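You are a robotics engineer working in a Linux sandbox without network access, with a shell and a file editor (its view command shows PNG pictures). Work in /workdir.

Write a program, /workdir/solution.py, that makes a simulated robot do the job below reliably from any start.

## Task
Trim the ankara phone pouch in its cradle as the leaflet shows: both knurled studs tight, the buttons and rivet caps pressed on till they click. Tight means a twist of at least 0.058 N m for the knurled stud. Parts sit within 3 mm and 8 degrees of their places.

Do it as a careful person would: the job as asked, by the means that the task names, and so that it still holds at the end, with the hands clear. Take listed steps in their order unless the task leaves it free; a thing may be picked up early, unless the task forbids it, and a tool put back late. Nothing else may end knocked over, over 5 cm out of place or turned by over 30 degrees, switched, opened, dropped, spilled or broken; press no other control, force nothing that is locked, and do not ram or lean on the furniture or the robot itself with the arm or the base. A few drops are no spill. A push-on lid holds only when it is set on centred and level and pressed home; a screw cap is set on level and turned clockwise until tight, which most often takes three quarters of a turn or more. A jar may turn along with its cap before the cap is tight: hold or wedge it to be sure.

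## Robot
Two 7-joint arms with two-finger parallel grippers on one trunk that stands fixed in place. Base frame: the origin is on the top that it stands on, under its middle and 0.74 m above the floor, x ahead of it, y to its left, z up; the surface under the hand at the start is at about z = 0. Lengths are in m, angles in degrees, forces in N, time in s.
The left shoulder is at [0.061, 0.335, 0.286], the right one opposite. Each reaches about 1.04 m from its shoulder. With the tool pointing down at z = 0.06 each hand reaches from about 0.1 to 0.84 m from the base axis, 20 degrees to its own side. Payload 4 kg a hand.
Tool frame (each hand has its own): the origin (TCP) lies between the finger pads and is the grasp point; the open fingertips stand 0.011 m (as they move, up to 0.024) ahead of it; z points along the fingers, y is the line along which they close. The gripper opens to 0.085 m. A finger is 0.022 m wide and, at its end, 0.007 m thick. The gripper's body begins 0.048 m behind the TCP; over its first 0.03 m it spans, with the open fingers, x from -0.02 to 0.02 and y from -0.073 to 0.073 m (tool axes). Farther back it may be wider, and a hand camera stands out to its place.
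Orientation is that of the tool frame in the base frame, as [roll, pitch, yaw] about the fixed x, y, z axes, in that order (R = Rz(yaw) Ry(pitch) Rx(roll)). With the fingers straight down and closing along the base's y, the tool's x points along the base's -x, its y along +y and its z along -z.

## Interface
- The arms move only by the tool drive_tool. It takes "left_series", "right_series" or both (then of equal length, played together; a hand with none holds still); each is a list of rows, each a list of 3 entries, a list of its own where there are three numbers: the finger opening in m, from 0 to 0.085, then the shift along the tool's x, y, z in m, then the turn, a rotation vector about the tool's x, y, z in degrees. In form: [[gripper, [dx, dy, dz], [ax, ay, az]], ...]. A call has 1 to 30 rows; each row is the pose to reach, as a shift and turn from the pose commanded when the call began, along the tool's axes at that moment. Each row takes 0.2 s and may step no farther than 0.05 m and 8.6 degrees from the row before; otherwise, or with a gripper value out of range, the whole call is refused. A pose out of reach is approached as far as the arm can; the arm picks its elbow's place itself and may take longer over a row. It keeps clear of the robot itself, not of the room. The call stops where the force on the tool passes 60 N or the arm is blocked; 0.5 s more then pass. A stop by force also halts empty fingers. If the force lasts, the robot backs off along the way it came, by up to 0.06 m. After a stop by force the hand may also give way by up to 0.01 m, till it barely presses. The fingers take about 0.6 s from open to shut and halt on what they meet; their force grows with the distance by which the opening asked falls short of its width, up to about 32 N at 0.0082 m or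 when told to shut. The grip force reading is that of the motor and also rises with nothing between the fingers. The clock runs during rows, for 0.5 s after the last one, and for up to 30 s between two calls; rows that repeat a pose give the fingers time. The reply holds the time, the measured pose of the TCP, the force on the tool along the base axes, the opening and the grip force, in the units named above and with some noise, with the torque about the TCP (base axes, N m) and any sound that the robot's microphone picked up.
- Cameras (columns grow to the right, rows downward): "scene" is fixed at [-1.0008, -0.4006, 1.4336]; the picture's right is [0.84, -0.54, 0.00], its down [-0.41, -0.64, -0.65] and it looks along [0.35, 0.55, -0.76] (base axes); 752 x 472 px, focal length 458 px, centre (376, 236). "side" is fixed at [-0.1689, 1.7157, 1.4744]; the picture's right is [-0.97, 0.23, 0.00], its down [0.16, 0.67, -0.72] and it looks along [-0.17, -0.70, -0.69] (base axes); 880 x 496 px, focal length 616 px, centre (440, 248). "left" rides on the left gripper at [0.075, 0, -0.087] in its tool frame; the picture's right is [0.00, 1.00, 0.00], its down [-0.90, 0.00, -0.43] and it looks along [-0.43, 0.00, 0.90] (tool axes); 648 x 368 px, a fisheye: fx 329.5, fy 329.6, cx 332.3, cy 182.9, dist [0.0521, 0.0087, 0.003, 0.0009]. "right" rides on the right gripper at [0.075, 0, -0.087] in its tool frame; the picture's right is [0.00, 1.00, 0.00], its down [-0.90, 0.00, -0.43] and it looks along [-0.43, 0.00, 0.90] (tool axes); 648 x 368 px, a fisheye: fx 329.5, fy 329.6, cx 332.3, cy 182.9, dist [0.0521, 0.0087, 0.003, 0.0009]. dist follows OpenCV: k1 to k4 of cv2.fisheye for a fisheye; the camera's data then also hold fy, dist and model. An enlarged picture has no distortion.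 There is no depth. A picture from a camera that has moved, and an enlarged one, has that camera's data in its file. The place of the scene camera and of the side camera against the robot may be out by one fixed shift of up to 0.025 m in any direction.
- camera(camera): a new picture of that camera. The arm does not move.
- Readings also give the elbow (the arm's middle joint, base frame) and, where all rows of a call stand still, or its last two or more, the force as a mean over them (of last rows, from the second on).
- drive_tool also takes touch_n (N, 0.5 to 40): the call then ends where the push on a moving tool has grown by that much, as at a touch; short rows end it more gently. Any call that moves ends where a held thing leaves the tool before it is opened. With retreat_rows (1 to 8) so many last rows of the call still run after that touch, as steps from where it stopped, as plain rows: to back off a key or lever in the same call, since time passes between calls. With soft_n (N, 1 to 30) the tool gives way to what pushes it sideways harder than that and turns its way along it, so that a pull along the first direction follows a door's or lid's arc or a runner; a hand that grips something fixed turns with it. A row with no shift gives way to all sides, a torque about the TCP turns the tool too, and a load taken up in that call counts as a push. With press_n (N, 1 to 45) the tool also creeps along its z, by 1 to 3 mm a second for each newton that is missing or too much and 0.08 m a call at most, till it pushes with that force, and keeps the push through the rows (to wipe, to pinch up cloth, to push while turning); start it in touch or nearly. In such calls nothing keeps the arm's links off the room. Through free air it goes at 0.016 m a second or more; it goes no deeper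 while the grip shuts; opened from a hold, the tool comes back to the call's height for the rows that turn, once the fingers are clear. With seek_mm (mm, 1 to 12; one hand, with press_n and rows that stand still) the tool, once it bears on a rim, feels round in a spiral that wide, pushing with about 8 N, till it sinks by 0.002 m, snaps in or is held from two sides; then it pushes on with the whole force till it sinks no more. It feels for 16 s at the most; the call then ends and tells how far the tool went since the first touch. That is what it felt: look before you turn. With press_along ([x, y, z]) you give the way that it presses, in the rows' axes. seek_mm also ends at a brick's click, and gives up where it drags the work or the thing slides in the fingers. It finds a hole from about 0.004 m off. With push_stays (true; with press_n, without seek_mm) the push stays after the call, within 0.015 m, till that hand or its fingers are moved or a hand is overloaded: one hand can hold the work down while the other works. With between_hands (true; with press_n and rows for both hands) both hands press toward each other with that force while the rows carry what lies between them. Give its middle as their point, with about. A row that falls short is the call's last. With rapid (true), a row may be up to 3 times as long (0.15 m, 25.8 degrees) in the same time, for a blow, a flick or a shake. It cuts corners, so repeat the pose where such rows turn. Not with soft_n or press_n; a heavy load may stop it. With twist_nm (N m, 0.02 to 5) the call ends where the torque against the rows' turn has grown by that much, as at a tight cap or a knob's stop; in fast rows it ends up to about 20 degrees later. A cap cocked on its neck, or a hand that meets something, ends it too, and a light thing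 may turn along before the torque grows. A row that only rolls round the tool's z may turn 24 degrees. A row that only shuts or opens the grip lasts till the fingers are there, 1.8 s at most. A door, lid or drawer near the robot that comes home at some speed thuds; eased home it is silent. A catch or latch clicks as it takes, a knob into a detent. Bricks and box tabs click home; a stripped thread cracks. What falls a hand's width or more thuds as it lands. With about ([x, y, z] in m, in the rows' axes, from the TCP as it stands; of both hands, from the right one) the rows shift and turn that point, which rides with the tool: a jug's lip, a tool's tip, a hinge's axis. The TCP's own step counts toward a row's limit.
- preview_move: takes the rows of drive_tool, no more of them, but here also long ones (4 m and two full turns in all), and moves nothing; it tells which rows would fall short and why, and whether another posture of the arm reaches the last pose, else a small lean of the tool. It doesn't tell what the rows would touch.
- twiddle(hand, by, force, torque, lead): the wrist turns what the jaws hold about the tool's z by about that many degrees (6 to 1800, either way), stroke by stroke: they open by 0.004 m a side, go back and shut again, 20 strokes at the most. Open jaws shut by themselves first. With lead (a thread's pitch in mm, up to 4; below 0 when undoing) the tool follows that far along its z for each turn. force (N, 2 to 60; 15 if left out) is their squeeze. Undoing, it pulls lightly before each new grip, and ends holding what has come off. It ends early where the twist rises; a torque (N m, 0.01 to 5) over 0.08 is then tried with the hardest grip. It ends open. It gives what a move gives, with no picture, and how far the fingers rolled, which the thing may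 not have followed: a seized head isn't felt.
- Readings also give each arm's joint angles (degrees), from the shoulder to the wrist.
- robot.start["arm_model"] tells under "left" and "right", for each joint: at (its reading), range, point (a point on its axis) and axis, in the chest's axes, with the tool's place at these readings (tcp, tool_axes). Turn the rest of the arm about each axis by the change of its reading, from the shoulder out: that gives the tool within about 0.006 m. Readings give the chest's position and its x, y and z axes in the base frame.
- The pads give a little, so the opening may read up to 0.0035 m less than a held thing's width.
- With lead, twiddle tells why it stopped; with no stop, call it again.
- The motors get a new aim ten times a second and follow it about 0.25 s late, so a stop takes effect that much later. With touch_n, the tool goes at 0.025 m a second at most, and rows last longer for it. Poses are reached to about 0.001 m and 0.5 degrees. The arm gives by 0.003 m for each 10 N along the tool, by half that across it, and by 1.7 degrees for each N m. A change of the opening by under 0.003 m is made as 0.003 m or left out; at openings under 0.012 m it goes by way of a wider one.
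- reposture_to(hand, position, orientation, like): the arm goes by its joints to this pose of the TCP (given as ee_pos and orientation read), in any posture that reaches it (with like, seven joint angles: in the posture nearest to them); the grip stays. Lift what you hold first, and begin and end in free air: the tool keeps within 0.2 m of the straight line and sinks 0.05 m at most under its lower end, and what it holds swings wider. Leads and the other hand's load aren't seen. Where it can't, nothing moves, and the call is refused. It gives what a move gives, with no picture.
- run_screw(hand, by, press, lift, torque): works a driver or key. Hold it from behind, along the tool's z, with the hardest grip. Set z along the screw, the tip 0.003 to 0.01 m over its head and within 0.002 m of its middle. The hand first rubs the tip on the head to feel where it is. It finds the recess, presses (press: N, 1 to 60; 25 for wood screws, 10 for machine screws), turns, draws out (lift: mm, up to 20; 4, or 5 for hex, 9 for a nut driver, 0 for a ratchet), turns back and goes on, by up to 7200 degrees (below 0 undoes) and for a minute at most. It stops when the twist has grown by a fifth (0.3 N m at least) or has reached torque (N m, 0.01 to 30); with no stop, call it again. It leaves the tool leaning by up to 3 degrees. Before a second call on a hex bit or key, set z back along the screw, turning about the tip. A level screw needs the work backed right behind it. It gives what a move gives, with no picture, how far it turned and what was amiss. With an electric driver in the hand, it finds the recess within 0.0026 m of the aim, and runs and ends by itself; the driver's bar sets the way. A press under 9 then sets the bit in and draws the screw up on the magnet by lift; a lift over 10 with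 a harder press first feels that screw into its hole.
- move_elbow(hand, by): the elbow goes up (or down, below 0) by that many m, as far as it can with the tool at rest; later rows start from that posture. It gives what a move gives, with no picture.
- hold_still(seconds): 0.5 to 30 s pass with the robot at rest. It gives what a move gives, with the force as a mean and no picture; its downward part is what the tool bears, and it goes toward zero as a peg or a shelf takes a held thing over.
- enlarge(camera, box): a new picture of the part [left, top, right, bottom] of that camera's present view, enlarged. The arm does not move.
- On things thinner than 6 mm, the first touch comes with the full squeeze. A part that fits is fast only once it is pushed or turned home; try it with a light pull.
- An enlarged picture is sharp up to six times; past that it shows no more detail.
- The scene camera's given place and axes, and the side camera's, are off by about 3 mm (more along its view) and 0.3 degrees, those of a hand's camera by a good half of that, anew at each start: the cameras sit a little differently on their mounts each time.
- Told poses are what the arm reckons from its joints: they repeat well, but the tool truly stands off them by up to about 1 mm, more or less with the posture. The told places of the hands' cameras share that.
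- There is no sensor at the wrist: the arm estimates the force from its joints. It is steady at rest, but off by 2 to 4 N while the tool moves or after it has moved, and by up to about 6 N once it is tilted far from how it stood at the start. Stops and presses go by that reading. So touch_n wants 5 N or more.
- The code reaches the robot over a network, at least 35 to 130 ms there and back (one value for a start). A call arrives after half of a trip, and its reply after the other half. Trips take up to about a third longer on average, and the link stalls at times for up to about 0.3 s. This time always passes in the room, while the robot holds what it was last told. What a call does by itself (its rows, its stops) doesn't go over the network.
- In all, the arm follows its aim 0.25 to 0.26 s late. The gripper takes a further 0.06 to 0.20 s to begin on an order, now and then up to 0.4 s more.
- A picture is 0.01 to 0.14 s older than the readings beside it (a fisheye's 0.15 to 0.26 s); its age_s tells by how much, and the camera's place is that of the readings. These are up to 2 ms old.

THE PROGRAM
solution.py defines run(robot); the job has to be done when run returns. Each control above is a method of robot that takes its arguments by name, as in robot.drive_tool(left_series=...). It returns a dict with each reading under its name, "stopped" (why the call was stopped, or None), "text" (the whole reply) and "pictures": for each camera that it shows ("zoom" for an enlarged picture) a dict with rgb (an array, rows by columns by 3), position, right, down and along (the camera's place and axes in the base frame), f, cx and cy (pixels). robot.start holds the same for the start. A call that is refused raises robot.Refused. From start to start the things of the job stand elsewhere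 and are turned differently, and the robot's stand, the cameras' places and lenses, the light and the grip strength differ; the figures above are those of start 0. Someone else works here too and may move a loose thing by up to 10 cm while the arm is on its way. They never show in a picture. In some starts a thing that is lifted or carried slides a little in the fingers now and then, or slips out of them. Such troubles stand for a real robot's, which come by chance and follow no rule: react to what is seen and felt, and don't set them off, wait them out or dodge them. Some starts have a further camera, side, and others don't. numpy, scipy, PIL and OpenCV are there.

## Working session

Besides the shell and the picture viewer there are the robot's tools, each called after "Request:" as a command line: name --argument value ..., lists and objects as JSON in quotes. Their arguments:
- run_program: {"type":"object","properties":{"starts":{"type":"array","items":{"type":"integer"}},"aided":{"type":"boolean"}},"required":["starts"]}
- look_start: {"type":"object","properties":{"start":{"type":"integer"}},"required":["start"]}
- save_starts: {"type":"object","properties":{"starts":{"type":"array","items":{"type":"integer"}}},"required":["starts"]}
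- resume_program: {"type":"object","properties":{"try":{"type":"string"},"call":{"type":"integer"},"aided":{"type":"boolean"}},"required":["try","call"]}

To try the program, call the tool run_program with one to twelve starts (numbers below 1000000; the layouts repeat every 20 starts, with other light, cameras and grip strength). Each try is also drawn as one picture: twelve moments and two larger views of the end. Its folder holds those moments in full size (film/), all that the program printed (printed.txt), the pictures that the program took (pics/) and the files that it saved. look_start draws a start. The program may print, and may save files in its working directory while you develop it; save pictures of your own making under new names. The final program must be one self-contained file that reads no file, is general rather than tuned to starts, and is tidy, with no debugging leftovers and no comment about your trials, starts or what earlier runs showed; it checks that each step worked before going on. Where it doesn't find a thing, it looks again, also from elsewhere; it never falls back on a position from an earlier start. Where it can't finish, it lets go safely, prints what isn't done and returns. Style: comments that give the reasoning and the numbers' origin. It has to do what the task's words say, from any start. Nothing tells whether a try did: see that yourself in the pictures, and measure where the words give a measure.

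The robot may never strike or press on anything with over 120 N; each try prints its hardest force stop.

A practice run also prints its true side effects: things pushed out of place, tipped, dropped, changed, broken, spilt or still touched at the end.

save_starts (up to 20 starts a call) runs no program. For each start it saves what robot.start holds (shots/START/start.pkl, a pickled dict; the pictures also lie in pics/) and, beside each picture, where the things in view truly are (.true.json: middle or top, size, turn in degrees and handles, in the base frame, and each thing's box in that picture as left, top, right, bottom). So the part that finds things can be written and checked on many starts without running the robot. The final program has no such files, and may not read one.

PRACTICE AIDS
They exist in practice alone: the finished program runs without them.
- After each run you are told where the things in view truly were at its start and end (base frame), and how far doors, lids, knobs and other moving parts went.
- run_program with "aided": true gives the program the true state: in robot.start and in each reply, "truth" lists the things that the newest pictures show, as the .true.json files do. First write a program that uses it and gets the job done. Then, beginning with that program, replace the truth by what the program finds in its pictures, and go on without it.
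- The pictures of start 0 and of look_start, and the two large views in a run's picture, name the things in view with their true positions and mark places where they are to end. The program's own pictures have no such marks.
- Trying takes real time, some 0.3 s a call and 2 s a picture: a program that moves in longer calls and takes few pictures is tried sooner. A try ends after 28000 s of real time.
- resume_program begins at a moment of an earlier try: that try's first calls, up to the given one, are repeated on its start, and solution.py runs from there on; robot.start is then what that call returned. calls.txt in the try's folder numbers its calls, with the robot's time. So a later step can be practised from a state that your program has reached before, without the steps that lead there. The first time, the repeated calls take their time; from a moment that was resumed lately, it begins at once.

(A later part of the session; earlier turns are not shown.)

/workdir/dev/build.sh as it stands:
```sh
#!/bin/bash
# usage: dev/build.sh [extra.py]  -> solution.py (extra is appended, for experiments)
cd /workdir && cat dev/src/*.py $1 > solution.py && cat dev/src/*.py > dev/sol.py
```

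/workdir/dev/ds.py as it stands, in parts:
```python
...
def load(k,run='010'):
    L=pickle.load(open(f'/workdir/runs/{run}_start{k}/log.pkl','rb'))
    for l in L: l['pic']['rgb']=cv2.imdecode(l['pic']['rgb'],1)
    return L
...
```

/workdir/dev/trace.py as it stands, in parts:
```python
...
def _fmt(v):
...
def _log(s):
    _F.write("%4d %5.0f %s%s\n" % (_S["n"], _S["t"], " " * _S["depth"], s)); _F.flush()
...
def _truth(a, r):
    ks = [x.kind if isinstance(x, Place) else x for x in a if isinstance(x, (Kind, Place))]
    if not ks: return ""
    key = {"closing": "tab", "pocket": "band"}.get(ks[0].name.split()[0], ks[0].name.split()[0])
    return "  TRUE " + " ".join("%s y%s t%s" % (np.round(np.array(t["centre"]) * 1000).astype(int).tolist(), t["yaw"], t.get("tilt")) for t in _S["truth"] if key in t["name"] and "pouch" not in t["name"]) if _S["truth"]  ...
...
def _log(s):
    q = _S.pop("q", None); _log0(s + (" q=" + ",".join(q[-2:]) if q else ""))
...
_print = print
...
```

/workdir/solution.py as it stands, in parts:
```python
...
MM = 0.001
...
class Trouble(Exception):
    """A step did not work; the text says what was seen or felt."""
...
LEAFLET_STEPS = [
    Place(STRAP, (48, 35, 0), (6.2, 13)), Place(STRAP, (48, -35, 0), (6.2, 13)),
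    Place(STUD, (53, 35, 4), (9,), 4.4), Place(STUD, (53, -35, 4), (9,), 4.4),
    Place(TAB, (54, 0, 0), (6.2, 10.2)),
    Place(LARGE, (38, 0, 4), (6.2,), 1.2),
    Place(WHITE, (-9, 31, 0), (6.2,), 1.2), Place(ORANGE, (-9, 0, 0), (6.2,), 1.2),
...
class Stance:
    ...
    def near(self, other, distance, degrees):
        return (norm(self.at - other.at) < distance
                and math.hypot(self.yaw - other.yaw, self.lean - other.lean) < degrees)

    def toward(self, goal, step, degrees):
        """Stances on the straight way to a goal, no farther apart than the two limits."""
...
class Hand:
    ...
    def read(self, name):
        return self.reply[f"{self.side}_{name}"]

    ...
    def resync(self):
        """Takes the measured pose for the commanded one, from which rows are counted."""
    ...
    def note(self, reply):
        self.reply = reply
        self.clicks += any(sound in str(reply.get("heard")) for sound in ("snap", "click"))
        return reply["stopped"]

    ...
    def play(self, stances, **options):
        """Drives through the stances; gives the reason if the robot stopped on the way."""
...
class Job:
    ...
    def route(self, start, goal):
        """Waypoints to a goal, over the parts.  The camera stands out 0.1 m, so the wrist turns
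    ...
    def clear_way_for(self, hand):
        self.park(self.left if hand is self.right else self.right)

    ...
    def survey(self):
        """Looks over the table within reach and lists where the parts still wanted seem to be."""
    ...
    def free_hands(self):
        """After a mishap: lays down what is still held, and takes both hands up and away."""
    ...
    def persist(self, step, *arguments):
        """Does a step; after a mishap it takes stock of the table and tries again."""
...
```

Request:
run_program --starts '[3,6,8,9,10,13,14,16,17,19]' --aided true

```text
start 3: the program ran to its end; ended at 1065 s after 562 calls; force stops 0; side effects: none; picture: runs/018_start3/film.png
truly, at the start (base frame, m): dotted pocket band middle [0.377, 0.34, 0.019], turned -90.0 degrees; yellow closing tab middle [0.287, -0.041, 0.019], turned -90.0 degrees; strap loop middle [0.362, -0.024, 0.019], turned -90.0 degrees; strap loop middle [0.362, -0.119, 0.019], turned -90.0 degrees; knurled stud middle [0.227, 0.093, 0.015], turned 78.0 degrees; knurled stud middle [0.47, -0.208, 0.006], turned -110.0 degrees; rivet cap middle [0.407, 0.415, 0.021], turned -90.0 degrees; rivet cap middle [0.352, 0.415, 0.021], turned -90.0 degrees; large button middle [0.287, -0.115, 0.023], turned -90.0 degrees; green covered button middle [0.272, 0.36, 0.022], turned -90.0 degrees; orange covered button middle [0.272, 0.415, 0.022], turned -90.0 degrees; white covered button middle [0.272, 0.305, 0.022], turned -90.0 degrees; stiffened phone pouch middle [0.302, 0.15, 0.025], turned -90.0 degrees; pouch work board middle [0.342, 0.15, 0.01], turned -90.0 degrees; pouch leaflet middle [0.602, 0.142, 0.133], turned -94.0 degrees; folded green pouch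 middle [0.26, 0.75, 0.009], turned -86.0 degrees
truly, at the end (base frame, m): dotted pocket band middle [0.303, 0.207, 0.029], turned -89.0 degrees; yellow closing tab middle [0.304, 0.095, 0.029], turned -90.0 degrees; strap loop middle [0.338, 0.092, 0.029], turned -89.0 degrees; strap loop middle [0.269, 0.092, 0.029], turned -89.0 degrees; knurled stud middle [0.338, 0.097, 0.037], turned 61.0 degrees; knurled stud middle [0.268, 0.096, 0.037], turned -125.0 degrees; rivet cap middle [0.268, 0.207, 0.035], turned -87.0 degrees; rivet cap middle [0.336, 0.208, 0.035], turned -90.0 degrees; large button middle [0.303, 0.111, 0.037], turned -90.0 degrees; green covered button middle [0.272, 0.158, 0.032], turned -104.0 degrees; orange covered button middle [0.303, 0.158, 0.032], turned -90.0 degrees; white covered button middle [0.334, 0.159, 0.032], turned -89.0 degrees; folded green pouch middle [0.26, 0.75, 0.009], turned -86.0 degrees; folded orange pouch middle [0.16, 0.715, 0.009], turned -96.0 degrees; coiled strap middle [0.06, 0.731, 0.009], turned 90.0 degrees; pink mailer right lid wing middle [0.283, 0.943, 0.002], turned to 0.0 degrees (shut 90.0, open 0.0)
truly, parts that move: pink mailer right lid wing turns from 90 (shut) to 0 (open) degrees: 0 at the start, 0 to 0 on the way, 0 at the end
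The pouch is trimmed.

start 6: the program ran to its end; ended at 1247 s after 657 calls; force stops 0; side effects: none; picture: runs/018_start6/film.png
truly, at the start (base frame, m): dotted pocket band middle [0.377, 0.34, 0.019], turned -90.0 degrees; yellow closing tab middle [0.287, -0.041, 0.019], turned -90.0 degrees; strap loop middle [0.362, -0.024, 0.019], turned -90.0 degrees; strap loop middle [0.362, -0.119, 0.019], turned -90.0 degrees; knurled stud middle [0.412, 0.039, 0.015], turned 61.0 degrees; knurled stud middle [0.579, -0.099, 0.006], turned -29.0 degrees; rivet cap middle [0.407, 0.415, 0.021], turned -90.0 degrees; rivet cap middle [0.352, 0.415, 0.021], turned -90.0 degrees; large button middle [0.287, -0.115, 0.023], turned -90.0 degrees; green covered button middle [0.272, 0.36, 0.022], turned -90.0 degrees; orange covered button middle [0.272, 0.415, 0.022], turned -90.0 degrees; white covered button middle [0.272, 0.305, 0.022], turned -90.0 degrees; stiffened phone pouch middle [0.302, 0.15, 0.025], turned -90.0 degrees; pouch work board middle [0.342, 0.15, 0.01], turned -90.0 degrees; pouch leaflet middle [0.624, 0.192, 0.133], turned -92.0 degrees
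truly, at the end (base frame, m): dotted pocket band middle [0.303, 0.21, 0.029], turned -90.0 degrees; yellow closing tab middle [0.303, 0.097, 0.029], turned -90.0 degrees; strap loop middle [0.338, 0.094, 0.029], turned -90.0 degrees; strap loop middle [0.269, 0.094, 0.029], turned -90.0 degrees; knurled stud middle [0.338, 0.098, 0.037], turned 45.0 degrees; knurled stud middle [0.268, 0.098, 0.037], turned -82.0 degrees; rivet cap middle [0.269, 0.209, 0.035], turned -88.0 degrees; rivet cap middle [0.337, 0.209, 0.035], turned -91.0 degrees; large button middle [0.303, 0.113, 0.037], turned -96.0 degrees; green covered button middle [0.272, 0.16, 0.032], turned -120.0 degrees; orange covered button middle [0.303, 0.16, 0.032], turned -91.0 degrees; white covered button middle [0.334, 0.16, 0.032], turned -90.0 degrees; folded green pouch middle [0.26, 0.75, 0.009], turned -86.0 degrees; folded orange pouch middle [0.16, 0.715, 0.009], turned -96.0 degrees; coiled strap middle [0.061, 0.731, 0.009], turned 90.0 degrees; pink mailer right lid wing middle [0.283, 0.943, 0.002], turned to 0.0 degrees (shut 90.0, open 0.0)
truly, parts that move: pink mailer right lid wing turns from 90 (shut) to 0 (open) degrees: 0 at the start, 0 to 0 on the way, 0 at the end
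Mishap: the left arm stopped: stopped in row 13 (left hand): the held 
The pouch is trimmed.

start 8: the program ran to its end; ended at 1092 s after 575 calls; force stops 0; side effects: none; picture: runs/018_start8/film.png
truly, at the start (base frame, m): dotted pocket band middle [0.377, 0.44, 0.019], turned -90.0 degrees; yellow closing tab middle [0.287, 0.059, 0.019], turned -90.0 degrees; strap loop middle [0.362, 0.076, 0.019], turned -90.0 degrees; strap loop middle [0.362, -0.019, 0.019], turned -90.0 degrees; knurled stud middle [0.41, 0.145, 0.015], turned -8.0 degrees; knurled stud middle [0.184, 0.033, 0.006], turned -14.0 degrees; rivet cap middle [0.407, 0.515, 0.021], turned -90.0 degrees; rivet cap middle [0.352, 0.515, 0.021], turned -90.0 degrees; large button middle [0.287, -0.015, 0.023], turned -90.0 degrees; green covered button middle [0.272, 0.46, 0.022], turned -90.0 degrees; orange covered button middle [0.272, 0.515, 0.022], turned -90.0 degrees; white covered button middle [0.272, 0.405, 0.022], turned -90.0 degrees; stiffened phone pouch middle [0.302, 0.25, 0.025], turned -90.0 degrees; pouch work board middle [0.342, 0.25, 0.01], turned -90.0 degrees; pouch leaflet middle [0.598, 0.34, 0.133], turned -88.0 degrees
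truly, at the end (base frame, m): dotted pocket band middle [0.304, 0.308, 0.029], turned -90.0 degrees; yellow closing tab middle [0.304, 0.196, 0.029], turned -89.0 degrees; strap loop middle [0.339, 0.193, 0.029], turned -90.0 degrees; strap loop middle [0.27, 0.192, 0.029], turned -88.0 degrees; knurled stud middle [0.339, 0.197, 0.037], turned -29.0 degrees; knurled stud middle [0.269, 0.197, 0.037], turned -35.0 degrees; rivet cap middle [0.27, 0.308, 0.035], turned -89.0 degrees; rivet cap middle [0.338, 0.308, 0.035], turned -91.0 degrees; large button middle [0.304, 0.212, 0.037], turned -90.0 degrees; green covered button middle [0.273, 0.259, 0.032], turned -89.0 degrees; orange covered button middle [0.304, 0.259, 0.032], turned -104.0 degrees; white covered button middle [0.335, 0.259, 0.032], turned -90.0 degrees; folded green pouch middle [0.26, 0.85, 0.009], turned -86.0 degrees; folded orange pouch middle [0.16, 0.815, 0.009], turned -96.0 degrees; pouch leaflet middle [0.598, 0.34, 0.133], turned -88.0 degrees
The pouch is trimmed.

start 9: the program ran to its end; ended at 1205 s after 646 calls; force stops 0; side effects: none; picture: runs/018_start9/film.png
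truly, at the start (base frame, m): dotted pocket band middle [0.377, 0.44, 0.019], turned -90.0 degrees; yellow closing tab middle [0.287, 0.059, 0.019], turned -90.0 degrees; strap loop middle [0.362, 0.076, 0.019], turned -90.0 degrees; strap loop middle [0.362, -0.019, 0.019], turned -90.0 degrees; knurled stud middle [0.321, -0.119, 0.006], turned -83.0 degrees; knurled stud middle [0.234, -0.017, 0.015], turned 10.0 degrees; rivet cap middle [0.407, 0.515, 0.021], turned -90.0 degrees; rivet cap middle [0.352, 0.515, 0.021], turned -90.0 degrees; large button middle [0.287, -0.015, 0.023], turned -90.0 degrees; green covered button middle [0.272, 0.46, 0.022], turned -90.0 degrees; orange covered button middle [0.272, 0.515, 0.022], turned -90.0 degrees; white covered button middle [0.272, 0.405, 0.022], turned -90.0 degrees; pouch leaflet middle [0.605, 0.296, 0.133], turned -92.0 degrees; stiffened phone pouch middle [0.302, 0.25, 0.025], turned -90.0 degrees; pouch work board middle [0.342, 0.25, 0.01], turned -90.0 degrees
truly, at the end (base frame, m): dotted pocket band middle [0.302, 0.309, 0.029], turned -90.0 degrees; yellow closing tab middle [0.304, 0.197, 0.029], turned -90.0 degrees; strap loop middle [0.338, 0.194, 0.029], turned -90.0 degrees; strap loop middle [0.269, 0.193, 0.029], turned -87.0 degrees; knurled stud middle [0.268, 0.198, 0.037], turned -92.0 degrees; knurled stud middle [0.338, 0.198, 0.037], turned 1.0 degrees; rivet cap middle [0.269, 0.309, 0.035], turned -92.0 degrees; rivet cap middle [0.337, 0.309, 0.035], turned -93.0 degrees; large button middle [0.303, 0.213, 0.037], turned -89.0 degrees; green covered button middle [0.272, 0.26, 0.032], turned -89.0 degrees; orange covered button middle [0.303, 0.26, 0.032], turned -91.0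 degrees; white covered button middle [0.334, 0.26, 0.032], turned -90.0 degrees; folded green pouch middle [0.26, 0.85, 0.009], turned -86.0 degrees; folded orange pouch middle [0.16, 0.815, 0.009], turned -96.0 degrees
Mishap: the right arm stopped: stopped in row 9 (right hand): the held
The pouch is trimmed.

start 10: the program ran to its end; ended at 1056 s after 571 calls; force stops 0; side effects: none; picture: runs/018_start10/film.png
truly, at the start (base frame, m): dotted pocket band middle [0.377, 0.34, 0.019], turned -90.0 degrees; yellow closing tab middle [0.287, -0.041, 0.019], turned -90.0 degrees; strap loop middle [0.362, -0.024, 0.019], turned -90.0 degrees; strap loop middle [0.362, -0.119, 0.019], turned -90.0 degrees; knurled stud middle [0.4, -0.14, 0.015], turned -103.0 degrees; knurled stud middle [0.241, -0.138, 0.015], turned -63.0 degrees; rivet cap middle [0.407, 0.415, 0.021], turned -90.0 degrees; rivet cap middle [0.352, 0.415, 0.021], turned -90.0 degrees; large button middle [0.287, -0.115, 0.023], turned -90.0 degrees; green covered button middle [0.272, 0.36, 0.022], turned -90.0 degrees; orange covered button middle [0.272, 0.415, 0.022], turned -90.0 degrees; white covered button middle [0.272, 0.305, 0.022], turned -90.0 degrees; stiffened phone pouch middle [0.302, 0.15, 0.025], turned -90.0 degrees; pouch work board middle [0.342, 0.15, 0.01], turned -90.0 degrees; pouch leaflet middle [0.6, 0.199, 0.133], turned -88.0 degrees; folded green pouch middle [0.26, 0.75, 0.009], turned -86.0 degrees
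truly, at the end (base frame, m): dotted pocket band middle [0.302, 0.208, 0.029], turned -89.0 degrees; yellow closing tab middle [0.303, 0.097, 0.029], turned -89.0 degrees; strap loop middle [0.338, 0.094, 0.029], turned -90.0 degrees; strap loop middle [0.27, 0.093, 0.029], turned -88.0 degrees; knurled stud middle [0.269, 0.097, 0.037], turned -117.0 degrees; knurled stud middle [0.339, 0.098, 0.037], turned -75.0 degrees; rivet cap middle [0.268, 0.208, 0.035], turned -89.0 degrees; rivet cap middle [0.336, 0.209, 0.035], turned -90.0 degrees; large button middle [0.303, 0.113, 0.037], turned -89.0 degrees; green covered button middle [0.272, 0.159, 0.032], turned -120.0 degrees; orange covered button middle [0.303, 0.16, 0.032], turned -90.0 degrees; white covered button middle [0.334, 0.16, 0.032], turned -90.0 degrees; folded green pouch middle [0.26, 0.75, 0.009], turned -86.0 degrees; folded orange pouch middle [0.16, 0.715, 0.009], turned -96.0 degrees; coiled strap middle [0.061, 0.731, 0.009], turned 90.0 degrees; pink mailer right lid wing middle [0.283, 0.943, 0.002], turned to 0.0 degrees (shut 90.0, open 0.0)
truly, parts that move: pink mailer right lid wing turns from 90 (shut) to 0 (open) degrees: 0 at the start, 0 to 0 on the way, 0 at the end
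The pouch is trimmed.

start 13: the program ran to its end; ended at 1054 s after 573 calls; force stops 0; side effects: none; picture: runs/018_start13/film.png
truly, at the start (base frame, m): dotted pocket band middle [0.377, 0.34, 0.019], turned -90.0 degrees; yellow closing tab middle [0.287, -0.041, 0.019], turned -90.0 degrees; strap loop middle [0.362, -0.024, 0.019], turned -90.0 degrees; strap loop middle [0.362, -0.119, 0.019], turned -90.0 degrees; knurled stud middle [0.406, -0.158, 0.015], turned 53.0 degrees; knurled stud middle [0.229, -0.075, 0.015], turned 32.0 degrees; rivet cap middle [0.407, 0.415, 0.021], turned -90.0 degrees; rivet cap middle [0.352, 0.415, 0.021], turned -90.0 degrees; large button middle [0.287, -0.115, 0.023], turned -90.0 degrees; green covered button middle [0.272, 0.36, 0.022], turned -90.0 degrees; orange covered button middle [0.272, 0.415, 0.022], turned -90.0 degrees; white covered button middle [0.272, 0.305, 0.022], turned -90.0 degrees; stiffened phone pouch middle [0.302, 0.15, 0.025], turned -90.0 degrees; pouch work board middle [0.342, 0.15, 0.01], turned -90.0 degrees; pouch leaflet middle [0.61, 0.123, 0.133], turned -84.0 degrees; folded green pouch middle [0.26, 0.75, 0.009], turned -86.0 degrees
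truly, at the end (base frame, m): dotted pocket band middle [0.303, 0.209, 0.029], turned -89.0 degrees; yellow closing tab middle [0.304, 0.097, 0.029], turned -91.0 degrees; strap loop middle [0.339, 0.094, 0.029], turned -90.0 degrees; strap loop middle [0.269, 0.094, 0.029], turned -89.0 degrees; knurled stud middle [0.268, 0.098, 0.037], turned 41.0 degrees; knurled stud middle [0.338, 0.099, 0.037], turned 17.0 degrees; rivet cap middle [0.269, 0.209, 0.035], turned -88.0 degrees; rivet cap middle [0.337, 0.21, 0.035], turned -90.0 degrees; large button middle [0.303, 0.113, 0.037], turned -90.0 degrees; green covered button middle [0.272, 0.16, 0.032], turned -119.0 degrees; orange covered button middle [0.303, 0.16, 0.032], turned -90.0 degrees; white covered button middle [0.334, 0.161, 0.032], turned -90.0 degrees; folded green pouch middle [0.26, 0.75, 0.009], turned -86.0 degrees; folded orange pouch middle [0.16, 0.715, 0.009], turned -96.0 degrees; coiled strap middle [0.06, 0.731, 0.009], turned 90.0 degrees; pink mailer right lid wing middle [0.283, 0.943, 0.002], turned to 0.0 degrees (shut 90.0, open 0.0)
truly, parts that move: pink mailer right lid wing turns from 90 (shut) to 0 (open) degrees: 0 at the start, 0 to 0 on the way, 0 at the end
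The pouch is trimmed.

start 14: the program ran to its end; ended at 1157 s after 650 calls; force stops 0; side effects: none; picture: runs/018_start14/film.png
truly, at the start (base frame, m): dotted pocket band middle [0.377, 0.39, 0.019], turned -90.0 degrees; yellow closing tab middle [0.287, 0.009, 0.019], turned -90.0 degrees; strap loop middle [0.362, 0.026, 0.019], turned -90.0 degrees; strap loop middle [0.362, -0.069, 0.019], turned -90.0 degrees; knurled stud middle [0.214, 0.247, 0.015], turned -151.0 degrees; knurled stud middle [0.249, -0.097, 0.015], turned -35.0 degrees; rivet cap middle [0.407, 0.465, 0.021], turned -90.0 degrees; rivet cap middle [0.352, 0.465, 0.021], turned -90.0 degrees; large button middle [0.287, -0.065, 0.023], turned -90.0 degrees; green covered button middle [0.272, 0.41, 0.022], turned -90.0 degrees; orange covered button middle [0.272, 0.465, 0.022], turned -90.0 degrees; white covered button middle [0.272, 0.355, 0.022], turned -90.0 degrees; pouch leaflet middle [0.609, 0.28, 0.133], turned -88.0 degrees; stiffened phone pouch middle [0.302, 0.2, 0.025], turned -90.0 degrees; pouch work board middle [0.342, 0.2, 0.01], turned -90.0 degrees; folded green pouch middle [0.26, 0.8, 0.009], turned -86.0 degrees
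truly, at the end (base frame, m): dotted pocket band middle [0.304, 0.259, 0.029], turned -90.0 degrees; yellow closing tab middle [0.303, 0.148, 0.029], turned -88.0 degrees; strap loop middle [0.338, 0.145, 0.029], turned -91.0 degrees; strap loop middle [0.269, 0.144, 0.029], turned -90.0 degrees; knurled stud middle [0.339, 0.149, 0.037], turned -170.0 degrees; knurled stud middle [0.269, 0.148, 0.037], turned -46.0 degrees; rivet cap middle [0.27, 0.259, 0.035], turned -75.0 degrees; rivet cap middle [0.338, 0.26, 0.035], turned -90.0 degrees; large button middle [0.304, 0.164, 0.037], turned -90.0 degrees; green covered button middle [0.273, 0.21, 0.032], turned -90.0 degrees; orange covered button middle [0.304, 0.211, 0.032], turned -90.0 degrees; white covered button middle [0.335, 0.211, 0.032], turned -90.0 degrees; folded green pouch middle [0.26, 0.8, 0.009], turned -86.0 degrees; folded orange pouch middle [0.16, 0.765, 0.009], turned -96.0 degrees; coiled strap middle [0.061, 0.781, 0.009], turned 90.0 degrees
Mishap: the left arm stopped: stopped in row 1 (left hand): the held t
The pouch is trimmed.

start 16: the program ran to its end; ended at 1056 s after 557 calls; force stops 0; side effects: none; picture: runs/018_start16/film.png
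truly, at the start (base frame, m): dotted pocket band middle [0.377, 0.34, 0.019], turned -90.0 degrees; yellow closing tab middle [0.287, -0.041, 0.019], turned -90.0 degrees; strap loop middle [0.362, -0.024, 0.019], turned -90.0 degrees; strap loop middle [0.362, -0.119, 0.019], turned -90.0 degrees; knurled stud middle [0.25, -0.148, 0.015], turned -41.0 degrees; knurled stud middle [0.437, -0.034, 0.015], turned -41.0 degrees; rivet cap middle [0.407, 0.415, 0.021], turned -90.0 degrees; rivet cap middle [0.352, 0.415, 0.021], turned -90.0 degrees; large button middle [0.287, -0.115, 0.023], turned -90.0 degrees; green covered button middle [0.272, 0.36, 0.022], turned -90.0 degrees; orange covered button middle [0.272, 0.415, 0.022], turned -90.0 degrees; white covered button middle [0.272, 0.305, 0.022], turned -90.0 degrees; stiffened phone pouch middle [0.302, 0.15, 0.025], turned -90.0 degrees; pouch leaflet middle [0.609, 0.076, 0.133], turned -89.0 degrees; pouch work board middle [0.342, 0.15, 0.01], turned -90.0 degrees; folded green pouch middle [0.26, 0.75, 0.009], turned -86.0 degrees
truly, at the end (base frame, m): dotted pocket band middle [0.303, 0.21, 0.029], turned -90.0 degrees; yellow closing tab middle [0.304, 0.097, 0.029], turned -89.0 degrees; strap loop middle [0.338, 0.094, 0.029], turned -91.0 degrees; strap loop middle [0.269, 0.094, 0.029], turned -90.0 degrees; knurled stud middle [0.268, 0.098, 0.037], turned -61.0 degrees; knurled stud middle [0.338, 0.098, 0.037], turned -56.0 degrees; rivet cap middle [0.269, 0.209, 0.035], turned -89.0 degrees; rivet cap middle [0.337, 0.209, 0.035], turned -90.0 degrees; large button middle [0.303, 0.113, 0.037], turned -90.0 degrees; green covered button middle [0.272, 0.16, 0.032], turned -105.0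 degrees; orange covered button middle [0.303, 0.16, 0.032], turned -90.0 degrees; white covered button middle [0.334, 0.16, 0.032], turned -89.0 degrees; folded green pouch middle [0.26, 0.75, 0.009], turned -86.0 degrees; folded orange pouch middle [0.16, 0.715, 0.009], turned -96.0 degrees; coiled strap middle [0.061, 0.731, 0.009], turned 90.0 degrees; pink mailer right lid wing middle [0.283, 0.943, 0.002], turned to 0.0 degrees (shut 90.0, open 0.0)
truly, parts that move: pink mailer right lid wing turns from 90 (shut) to 0 (open) degrees: 0 at the start, 0 to 0 on the way, 0 at the end
The pouch is trimmed.

start 17: the program ran to its end; ended at 1118 s after 575 calls; force stops 0; side effects: none; picture: runs/018_start17/film.png
truly, at the start (base frame, m): dotted pocket band middle [0.377, 0.39, 0.019], turned -90.0 degrees; yellow closing tab middle [0.287, 0.009, 0.019], turned -90.0 degrees; strap loop middle [0.362, 0.026, 0.019], turned -90.0 degrees; strap loop middle [0.362, -0.069, 0.019], turned -90.0 degrees; knurled stud middle [0.421, 0.102, 0.015], turned 44.0 degrees; knurled stud middle [0.494, 0.134, 0.006], turned 81.0 degrees; rivet cap middle [0.407, 0.465, 0.021], turned -90.0 degrees; rivet cap middle [0.352, 0.465, 0.021], turned -90.0 degrees; large button middle [0.287, -0.065, 0.023], turned -90.0 degrees; green covered button middle [0.272, 0.41, 0.022], turned -90.0 degrees; orange covered button middle [0.272, 0.465, 0.022], turned -90.0 degrees; white covered button middle [0.272, 0.355, 0.022], turned -90.0 degrees; stiffened phone pouch middle [0.302, 0.2, 0.025], turned -90.0 degrees; pouch work board middle [0.342, 0.2, 0.01], turned -90.0 degrees; pouch leaflet middle [0.615, 0.2, 0.133], turned -90.0 degrees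; folded green pouch middle [0.26, 0.8, 0.009], turned -86.0 degrees
truly, at the end (base frame, m): dotted pocket band middle [0.304, 0.259, 0.029], turned -90.0 degrees; yellow closing tab middle [0.304, 0.147, 0.029], turned -89.0 degrees; strap loop middle [0.339, 0.145, 0.029], turned -90.0 degrees; strap loop middle [0.269, 0.144, 0.029], turned -90.0 degrees; knurled stud middle [0.339, 0.149, 0.037], turned 29.0 degrees; knurled stud middle [0.269, 0.148, 0.037], turned -13.0 degrees; rivet cap middle [0.269, 0.259, 0.035], turned -89.0 degrees; rivet cap middle [0.337, 0.26, 0.035], turned -92.0 degrees; large button middle [0.303, 0.163, 0.037], turned -90.0 degrees; green covered button middle [0.272, 0.21, 0.032], turned -90.0 degrees; orange covered button middle [0.303, 0.21, 0.032], turned -89.0 degrees; white covered button middle [0.334, 0.211, 0.032], turned -90.0 degrees; folded green pouch middle [0.26, 0.8, 0.009], turned -86.0 degrees; folded orange pouch middle [0.16, 0.765, 0.009], turned -96.0 degrees; coiled strap middle [0.061, 0.781, 0.009], turned 90.0 degrees
The pouch is trimmed.

start 19: the program ran to its end; ended at 1041 s after 552 calls; force stops 0; side effects: none; picture: runs/018_start19/film.png
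truly, at the start (base frame, m): dotted pocket band middle [0.377, 0.34, 0.019], turned -90.0 degrees; yellow closing tab middle [0.287, -0.041, 0.019], turned -90.0 degrees; strap loop middle [0.362, -0.024, 0.019], turned -90.0 degrees; strap loop middle [0.362, -0.119, 0.019], turned -90.0 degrees; knurled stud middle [0.365, 0.281, 0.015], turned -85.0 degrees; knurled stud middle [0.224, -0.039, 0.015], turned -113.0 degrees; rivet cap middle [0.407, 0.415, 0.021], turned -90.0 degrees; rivet cap middle [0.352, 0.415, 0.021], turned -90.0 degrees; large button middle [0.287, -0.115, 0.023], turned -90.0 degrees; green covered button middle [0.272, 0.36, 0.022], turned -90.0 degrees; orange covered button middle [0.272, 0.415, 0.022], turned -90.0 degrees; white covered button middle [0.272, 0.305, 0.022], turned -90.0 degrees; stiffened phone pouch middle [0.302, 0.15, 0.025], turned -90.0 degrees; pouch work board middle [0.342, 0.15, 0.01], turned -90.0 degrees; pouch leaflet middle [0.611, 0.104, 0.133], turned -96.0 degrees; folded green pouch middle [0.26, 0.75, 0.009], turned -86.0 degrees
truly, at the end (base frame, m): dotted pocket band middle [0.304, 0.209, 0.029], turned -89.0 degrees; yellow closing tab middle [0.304, 0.097, 0.029], turned -90.0 degrees; strap loop middle [0.339, 0.094, 0.029], turned -89.0 degrees; strap loop middle [0.269, 0.093, 0.029], turned -89.0 degrees; knurled stud middle [0.339, 0.098, 0.037], turned -109.0 degrees; knurled stud middle [0.269, 0.098, 0.037], turned -127.0 degrees; rivet cap middle [0.269, 0.209, 0.035], turned -89.0 degrees; rivet cap middle [0.337, 0.209, 0.035], turned -91.0 degrees; large button middle [0.304, 0.113, 0.037], turned -90.0 degrees; green covered button middle [0.272, 0.16, 0.032], turned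 -119.0 degrees; orange covered button middle [0.303, 0.16, 0.032], turned -90.0 degrees; white covered button middle [0.334, 0.16, 0.032], turned -90.0 degrees; folded green pouch middle [0.26, 0.75, 0.009], turned -86.0 degrees; folded orange pouch middle [0.16, 0.715, 0.009], turned -96.0 degrees; coiled strap middle [0.061, 0.731, 0.009], turned 90.0 degrees; pink mailer right lid wing middle [0.283, 0.943, 0.002], turned to 0.0 degrees (shut 90.0, open 0.0)
truly, parts that move: pink mailer right lid wing turns from 90 (shut) to 0 (open) degrees: 0 at the start, 0 to 0 on the way, 0 at the end
The pouch is trimmed.
```

```bash
cd /workdir; cp -r dev/src dev/src_v5; for s in 6 9 14; do echo "== $s"; grep -a -B5 -A42 "PRINT Mishap" runs/018_start$s/trace.txt | grep -av "loose \|inspect \|locate\|settle\|!! " | cut -c1-200 | head -24; done
```

```text
== 6
 205   451  > set_down  L knurled-35 S(266.0,96.9,57.0 y-225 l0)
 206   454   drive_tool {} z=[0.3718, -0.0791, 0.0904] F=[-0.5, -0.9, 1.3] heard=None rolled=None stop=stopped in row 13 (left hand): the held thing left the tool; the commanded pose is now the
 206   454   move failed: aim S(266.0,96.9,70.0 y-225 l0) at S(371.8,-79.1,90.4 y-239 l0) joints [37.7, 43.8, -24.8, 89.1, 21.6, 51.9, -11.1]
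 206   454 PRINT Mishap: the left arm stopped: stopped in row 13 (left hand): the held thing left the tool; the commanded pose is now the measured one
 206   454 > free_hands 
 209   462 > survey 
 240   485 > fit  knurled-35
 245   508  sits  R knurled-35 -> False  TRUE [336, 96, 37] y45.0 t0 [397, -89, 16] y31.0 t90 q=0.42
 252   518   measure [V,V] [V,V] knurled [265.0, 95.6, 36.9] -> None  TRUE [336, 96, 37] y45.0 t0 [397, -89, 16] y31.0 t90
 258   528   measure [V,V] [V,V] knurled [396.9, -88.5, 11.0] -> P(398.6,-93.4,16.3 y118.5 t90.0)  TRUE [336, 96, 37] y45.0 t0 [397, -89, 16] y31.0 t90 cpu4.2 q=0.59,0.53
 259   528  plan  knurled-35 P(398.6,-93.4,16.3 y118.5 t90.0) -> Plan(18.1 right S(390.1,-77.6,36.9 y-61 l-30) S(415.7,69.8,61.1 y-85 l60) a0 BENCH)
 259   528  > grip  Plan(18.1 right S(390.1,-77.6,36.9 y-61 l-30) S(415.7,69.8,61.1 y-85 l60) a0 BENCH) knurled P(398.6,-93.4,16.3 y118.5 t90.0)
 261   537   refit  R knurled P(398.6,-93.4,16.3 y118.5 t90.0) 0.0045 -> P(398.8,-93.6,16.3 y118.5 t90.0)  TRUE [336, 96, 37] y45.0 t0 [397, -89, 16] y31.0 t90 q=0.76
 265   542   hold R -> None at [398.9, -93.5, 16.2] mount [0.0, 0.5, -1.2] gap 14.0 F 16 W [-1.3, 0.5, -0.8] held [0.1, -0.0, 24.1]
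 266   543  > lay_down  R S(415.7,69.8,61.1 y-85 l60)
 277   568   measure [V,V] [V,V] knurled [412.8, 91.3, 19.7] -> P(414.2,92.2,9.0 y0.0 t0.0)  TRUE [336, 96, 37] y45.0 t0 [413, 91, 15] y-62.0 t0 cpu3.8 q=0.55,0.37
 279   577  plan  knurled-35 P(414.2,92.2,9.0 y0.0 t0.0) -> Plan(0.0 right S(414.2,92.2,35.5 y-135 l0) S(266.8,96.8,57.5 y-135 l0) a0) cpu1.8
 279   577  > grip  Plan(0.0 right S(414.2,92.2,35.5 y-135 l0) S(266.8,96.8,57.5 y-135 l0) a0) knurled P(414.2,92.2,9.0 y0.0 t0.0)
 281   581   refit  R knurled P(414.2,92.2,9.0 y0.0 t0.0) 0.0045 -> P(412.3,91.1,9.0 y0.0 t0.0)  TRUE [336, 96, 37] y45.0 t0 [413, 91, 15] y-62.0 t0 q=0.74
 284   586   hold R -> None at [412.1, 91.2, 9.0] mount [0.0, 0.5, -1.2] gap 14.4 F 16 W [-0.3, -0.9, 0.9] held [-0.2, -0.0, 20.7]
 285   586   refit  R knurled P(412.1,91.2,9.0 y0.0 t0.0) 0.0025 -> P(412.3,91.2,9.0 y0.0 t0.0)  TRUE [336, 96, 37] y45.0 t0 [413, 91, 15] y-62.0 t0 q=0.72
 286   587  > set_down  R knurled-35 S(266.8,96.8,57.5 y-135 l0)
 287   590   hold R -> None at [266.2, 96.6, 44.5] mount [0.0, 0.4, -1.2] gap 14.4 F 16 W [-0.3, 0.2, 0.2] held [-0.2, -0.0, 20.7]
 293   595    hold R -> None at [265.3, 95.8, 35.1] mount [0.0, 0.4, -1.2] gap 14.0 F 15 W [-0.6, -0.7, 2.8] held [-0.2, -0.0, 20.7]
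== 9
 102   134  > set_down  R strap-35 S(266.6,205.1,51.2 y-90 l0)
 103   136   drive_tool {} z=[0.3002, 0.1304, 0.0889] F=[1.7, -0.2, -1.0] heard=None rolled=None stop=stopped in row 9 (right hand): the held thing left the tool; the commanded pose is now the
 103   136   move failed: aim S(266.6,205.1,68.2 y-90 l0) at S(300.2,130.4,88.9 y-90 l-0) joints [76.3, 42.7, 23.0, 89.2, -19.2, 52.1, 43.0]
 103   136 PRINT Mishap: the right arm stopped: stopped in row 9 (right hand): the held thing left the tool; the commanded pose is now the measured one
 103   136 > free_hands 
 106   141 > survey 
 137   162 > fit  strap-35
 142   187  sits  R strap-35 -> False  TRUE [337, 194, 29] y-90.0 t0 [316, 95, 16] y-87.0 t31 [60, 831, 9] y90.0 t0
 149   196   measure [V,V] [V,V] strap [266.6, 201.2, 28.6] -> None  TRUE [337, 194, 29] y-90.0 t0 [316, 95, 16] y-87.0 t31 [60, 831, 9] y90.0 t0
 154   201   measure [V,V] [V,V] strap [313.8, 103.0, 21.0] -> P(314.8,105.5,14.2 y-86.9 t30.5)  TRUE [337, 194, 29] y-90.0 t0 [316, 95, 16] y-87.0 t31 [60, 831, 9] y90.0 t0 cpu2.8 q=0.51,0.44
 156   209  plan  strap-35 P(314.8,105.5,14.2 y-86.9 t30.5) -> Plan(24.2 right S(315.6,108.6,34.6 y-87 l0) S(413.3,251.4,72.9 y-145 l0) a0 BENCH)
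 156   209  > grip  Plan(24.2 right S(315.6,108.6,34.6 y-87 l0) S(413.3,251.4,72.9 y-145 l0) a0 BENCH) strap P(314.8,105.5,14.2 y-86.9 t30.5)
 158   213   refit  R strap P(314.8,105.5,14.2 y-86.9 t30.5) 0.0045 -> P(315.0,103.9,14.2 y-87.2 t30.5)  TRUE [337, 194, 29] y-90.0 t0 [316, 95, 16] y-87.0 t31 [60, 831, 9] y90.0 t0 q=0.93
 163   220   hold R -> None at [314.3, 103.9, 14.2] mount [1.4, 0.4, -1.3] gap 19.2 F 21 W [-0.3, 0.2, 0.0] held [-2.7, 0.0, 17.3]
 164   222  > lay_down  R S(413.3,251.4,72.9 y-145 l0)
 175   244   measure [V,V] [V,V] strap [411.3, 249.6, 16.8] -> P(409.8,252.8,9.0 y-145.0 t0.0)  TRUE [337, 194, 29] y-90.0 t0 [402, 247, 11] y-145.0 t0 [60, 831, 9] y90.0 t0 cpu3.0 q=0.85,0.70
 177   251  plan  strap-35 P(409.8,252.8,9.0 y-145.0 t0.0) -> Plan(0.2 right S(412.3,254.5,34.5 y-145 l0) S(266.3,206.5,52.3 y-90 l0) a0)
 177   251  > grip  Plan(0.2 right S(412.3,254.5,34.5 y-145 l0) S(266.3,206.5,52.3 y-90 l0) a0) strap P(409.8,252.8,9.0 y-145.0 t0.0)
 179   255   refit  R strap P(409.8,252.8,9.0 y-145.0 t0.0) 0.0045 -> P(409.9,251.1,9.0 y-145.2 t0.0)  TRUE [337, 194, 29] y-90.0 t0 [402, 247, 11] y-145.0 t0 [60, 831, 9] y90.0 t0 q=0.96
 184   262   hold R -> None at [409.8, 251.3, 9.0] mount [1.4, 0.4, -1.3] gap 20.0 F 21 W [-0.2, 3.2, -1.0] held [-2.8, -0.0, 22.3]
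 185   262   refit  R strap P(409.8,251.3,9.0 y-145.2 t0.0) 0.0025 -> P(409.9,250.8,9.0 y-145.2 t0.0)  TRUE [337, 194, 29] y-90.0 t0 [403, 246, 11] y-145.0 t0 [60, 831, 9] y90.0 t0 q=0.87
 186   264  > set_down  R strap-35 S(266.3,206.5,52.3 y-90 l0)
 187   268   hold R -> None at [266.5, 202.7, 45.4] mount [1.4, -0.1, -1.3] gap 20.0 F 21 W [-1.9, 3.3, -0.4] held [-3.0, -0.0, 22.3]
 189   268   refit  R strap P(266.5,202.7,45.4 y-90.3 t0.1) 0.0025 -> P(266.4,203.0,45.4 y-90.4 t0.1)  TRUE [337, 194, 29] y-90.0 t0 [266, 194, 48] y-90.0 t0 [60, 831, 9] y90.0 t0 q=0.78
== 14
 563  1051  > set_down  L rivet-34 S(272.0,257.8,55.6 y-180 l-6)
 564  1051   drive_tool {} z=[0.4106, 0.464, 0.0538] F=[-1.3, 0.7, -0.2] heard=None rolled=None stop=stopped in row 1 (left hand): the held thing left the tool; the commanded pose is now the 
 564  1051   move failed: aim S(272.0,257.8,65.3 y-180 l-6) at S(410.6,464.0,53.8 y-180 l-6) joints [-37.4, 38.4, -25.7, 112.8, 26.9, 40.9, -5.7]
 564  1051 PRINT Mishap: the left arm stopped: stopped in row 1 (left hand): the held thing left the tool; the commanded pose is now the measured one
 564  1051 > free_hands 
 567  1056 > survey 
 598  1078 > fit  rivet-34
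 603  1088  sits  R rivet-34 -> False  TRUE [422, 468, 13] y-76.0 t0 [337, 259, 35] y-90.0 t0 q=0.38
 610  1099   measure [V,V] [V,V] rivet [269.1, 258.9, 35.4] -> None  TRUE [422, 468, 13] y-76.0 t0 [337, 259, 35] y-90.0 t0
 611  1099   preview: left hand would fall short: row 4, 5, 6, 7, 8, 9 (row 4: joint 6, 7 at its end (1 is at the shoulder); short by 0.014 m and 26.0 d
 612  1099   preview: left hand would fall short: row 4, 5, 6, 7, 8, 9 (row 4: joint 6, 7 at its end (1 is at the shoulder); short by 0.01 m and 19.0 de
 617  1104   measure [V,V] [V,V] rivet [418.1, 468.5, 21.0] -> P(424.8,466.9,9.0 y0.0 t0.0)  TRUE [422, 468, 13] y-76.0 t0 [337, 259, 35] y-90.0 t0 cpu4.0 q=0.36,0.18
 618  1104  plan  rivet-34 P(424.8,466.9,9.0 y0.0 t0.0) -> Plan(2.0 left S(427.1,467.6,35.7 y-165 l-6) S(273.8,257.3,57.9 y-165 l-6) a0)
 618  1104  > grip  Plan(2.0 left S(427.1,467.6,35.7 y-165 l-6) S(273.8,257.3,57.9 y-165 l-6) a0) rivet P(424.8,466.9,9.0 y0.0 t0.0)
 620  1114   refit  L rivet P(424.8,466.9,9.0 y0.0 t0.0) 0.0045 -> P(423.3,467.6,9.0 y0.0 t0.0)  TRUE [422, 468, 13] y-76.0 t0 [337, 259, 35] y-90.0 t0 q=0.80
 623  1118   hold L -> None at [423.3, 467.6, 9.0] mount [-0.5, -2.4, -2.1] gap 14.0 F 22 W [-0.9, 0.2, -0.3] held [0.2, 0.0, 22.8]
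 624  1118   refit  L rivet P(423.3,467.6,9.0 y0.0 t0.0) 0.0025 -> P(423.4,467.0,9.0 y0.0 t0.0)  TRUE [422, 468, 13] y-76.0 t0 [337, 259, 35] y-90.0 t0 q=0.69
 625  1120  > set_down  L rivet-34 S(273.8,257.3,57.9 y-165 l-6)
 626  1124   hold L -> None at [270.4, 256.4, 40.8] mount [-0.5, -3.0, -2.1] gap 14.0 F 23 W [-1.8, -0.5, -0.7] held [0.2, 0.0, 22.8]
 632  1129    hold L -> None at [270.7, 258.5, 32.4] mount [-0.5, -3.0, -2.1] gap 14.0 F 22 W [-1.8, -0.4, 0.5] held [0.2, 0.0, 22.8]
 632  1129   lower  L rivet-34 [270.2, 258.3, 31.1] -> True  TRUE [270, 259, 37] y-76.0 t0 [337, 259, 35] y-90.0 t0
 639  1139  sits  R rivet-34 -> True  TRUE [270, 259, 37] y-75.0 t0 [337, 259, 35] y-90.0 t0 q=0.65
 639  1139  > fasten  R rivet-34
 644  1146   feel_top  R rivet-34 -> 0.8465  TRUE [270, 259, 37] y-75.0 t0 [337, 259, 35] y-90.0 t0
```

```bash
cd /workdir && echo "lower False: $(cat runs/018_*/trace.txt | grep -a 'lower ' | grep -ac False) of $(cat runs/018_*/trace.txt | grep -ac 'lower ')"; grep -a "lower .*False\|BENCH\|locate False\|unwind\|-> None  TRUE" runs/018_*/trace.txt | grep -av "> grip" | cut -c10-190 | head -20; cat runs/018_*/trace.txt | grep -a "feel_top" | awk '{k=$5; sub(/-?[0-9]+$/,"",k); print k, $7}' | sort -k1,1 -k2,2g | awk '{a[$1]=a[$1] " " sprintf("%.1f",$2)} END{for(k in a) print k, a[k]}'; cat runs/018_*/trace.txt | grep -a "press_n" | sed 's/.*press_n.: \([0-9]*\).*heard=\([a-zA-Z]*\).*/\1 \2/' | sort | uniq -c
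```

```text
lower False: 0 of 120
start14/trace.txt: 610  1099   measure [V,V] [V,V] rivet [269.1, 258.9, 35.4] -> None  TRUE [422, 468, 13] y-76.0 t0 [337, 259, 35] y-90.0 t0
start6/trace.txt: 252   518   measure [V,V] [V,V] knurled [265.0, 95.6, 36.9] -> None  TRUE [336, 96, 37] y45.0 t0 [397, -89, 16] y31.0 t90
start6/trace.txt: 259   528  plan  knurled-35 P(398.6,-93.4,16.3 y118.5 t90.0) -> Plan(18.1 right S(390.1,-77.6,36.9 y-61 l-30) S(415.7,69.8,61.1 y-85 l60) a0 BENCH)
start9/trace.txt: 149   196   measure [V,V] [V,V] strap [266.6, 201.2, 28.6] -> None  TRUE [337, 194, 29] y-90.0 t0 [316, 95, 16] y-87.0 t31 [60, 831, 9] y90.0 t0
start9/trace.txt: 156   209  plan  strap-35 P(314.8,105.5,14.2 y-86.9 t30.5) -> Plan(24.2 right S(315.6,108.6,34.6 y-87 l0) S(413.3,251.4,72.9 y-145 l0) a0 BENCH)
orange  0.4 0.6 0.6 0.7 0.7 0.8 0.8 0.9 0.9 1.4
white  0.6 0.7 0.7 0.7 0.8 0.9 0.9 1.2 1.2 1.4
large  0.7 0.8 0.9 0.9 1.0 1.1 1.2 1.2 1.3 1.6
knurled  -1.0 -0.8 -0.6 -0.5 -0.4 -0.3 -0.3 -0.2 -0.2 -0.1 -0.0 -0.0 0.0 0.0 0.1 0.1 0.2 0.2 0.2 0.3 3.2 3.3 3.6 3.7 3.9 3.9 4.0 4.0 4.1 4.1 4.1 4.2 4.2 4.2 4.3 4.3 4.3 4.4 4.4 4.5
rivet  -0.2 0.6 0.7 0.7 0.8 0.8 0.8 0.9 1.0 1.0 1.0 1.0 1.0 1.1 1.2 1.2 1.3 1.3 1.5 1.6
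green  -0.4 0.1 0.6 0.6 0.7 0.8 1.0 1.0 1.2 1.4
      1 25 None
     58 25 snap
      1 45 snap
```

```bash
cd /workdir && cat > dev/x_drops.py <<'EOF'


# ---- practice only: lets go of parts in mid-carry, to exercise the recovery
_DROP = dict(seen=set(), rng=None, only=None)
_travel0 = Job.travel
def _travel(s, hand, goal, step=0.04, rest=2):
    key, rng = len(s.done), _DROP["rng"]
    if hand.load and key not in _DROP["seen"] and (_DROP["only"] is None or key in _DROP["only"]):
        _DROP["seen"].add(key)
        s.clear_way_for(hand)
        path = [hand.stance]
        for g in s.route(hand.stance, goal):
            if not g.near(path[-1], 3 * MM, 0.1): path += path[-1].toward(g, step, 7.5)
        k = int(rng.integers(1, len(path) - 1))
        path = path[1:k + 3]
        if len(path) > 12: hand.play(path[:-12]); k -= len(path) - 12; path = path[-12:]
        rows = hand.rows(path)
        for row in rows[k - 1:]: row[0] = hand.load.width + 5 * MM
        hand.gap = rows[-1][0]
        hand.note(s.robot.drive_tool(**{hand.side + "_series": rows})); hand.resync()
        _log("INJECT %s at %s" % (_fmt(hand.load.kind), _fmt(path[k - 1])))
        raise Trouble("injected")
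    _travel0(s, hand, goal, step, rest)
Job.travel = _travel
Job.screw_home = lambda s, hand, place: None
_fit0 = Job.fit
def _fit(s, place):
    _fit0(s, place)
Job.fit = _fit
def print(*a):
    _log("PRINT " + " ".join(map(str, a)))
    if not str(a[0]).startswith("Mishap"): _print(" ".join(map(str, a))[:70])
def _experiment(robot):
    _DROP["rng"] = np.random.default_rng(int(robot.start["pictures"]["right"]["rgb"].sum()))
    job = Job(robot)
    job.TRIES = 6
    job.persist(job.prepare)
    for place in LEAFLET_STEPS:
        t0 = _S["t"]
        try:
            job.persist(job.fit, place)
            _log("RESULT %s ok attempts %d time %.0f" % (_fmt(place), job.attempt, _S["t"] - t0))
        except (Trouble, robot.Refused):
            _log("RESULT %s FAILED time %.0f%s" % (_fmt(place), _S["t"] - t0, _truth([place], 0)))
            print("failed", _fmt(place))
            if place.kind.flat: break
            job.free_hands(); job.done.append(place); job.survey()
    job.free_hands()
EOF
dev/build.sh "dev/trace.py dev/x_drops.py" && tail -3 solution.py && python3 -c "import ast;ast.parse(open('solution.py').read())"
```

```text
            if place.kind.flat: break
            job.free_hands(); job.done.append(place); job.survey()
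    job.free_hands()
```

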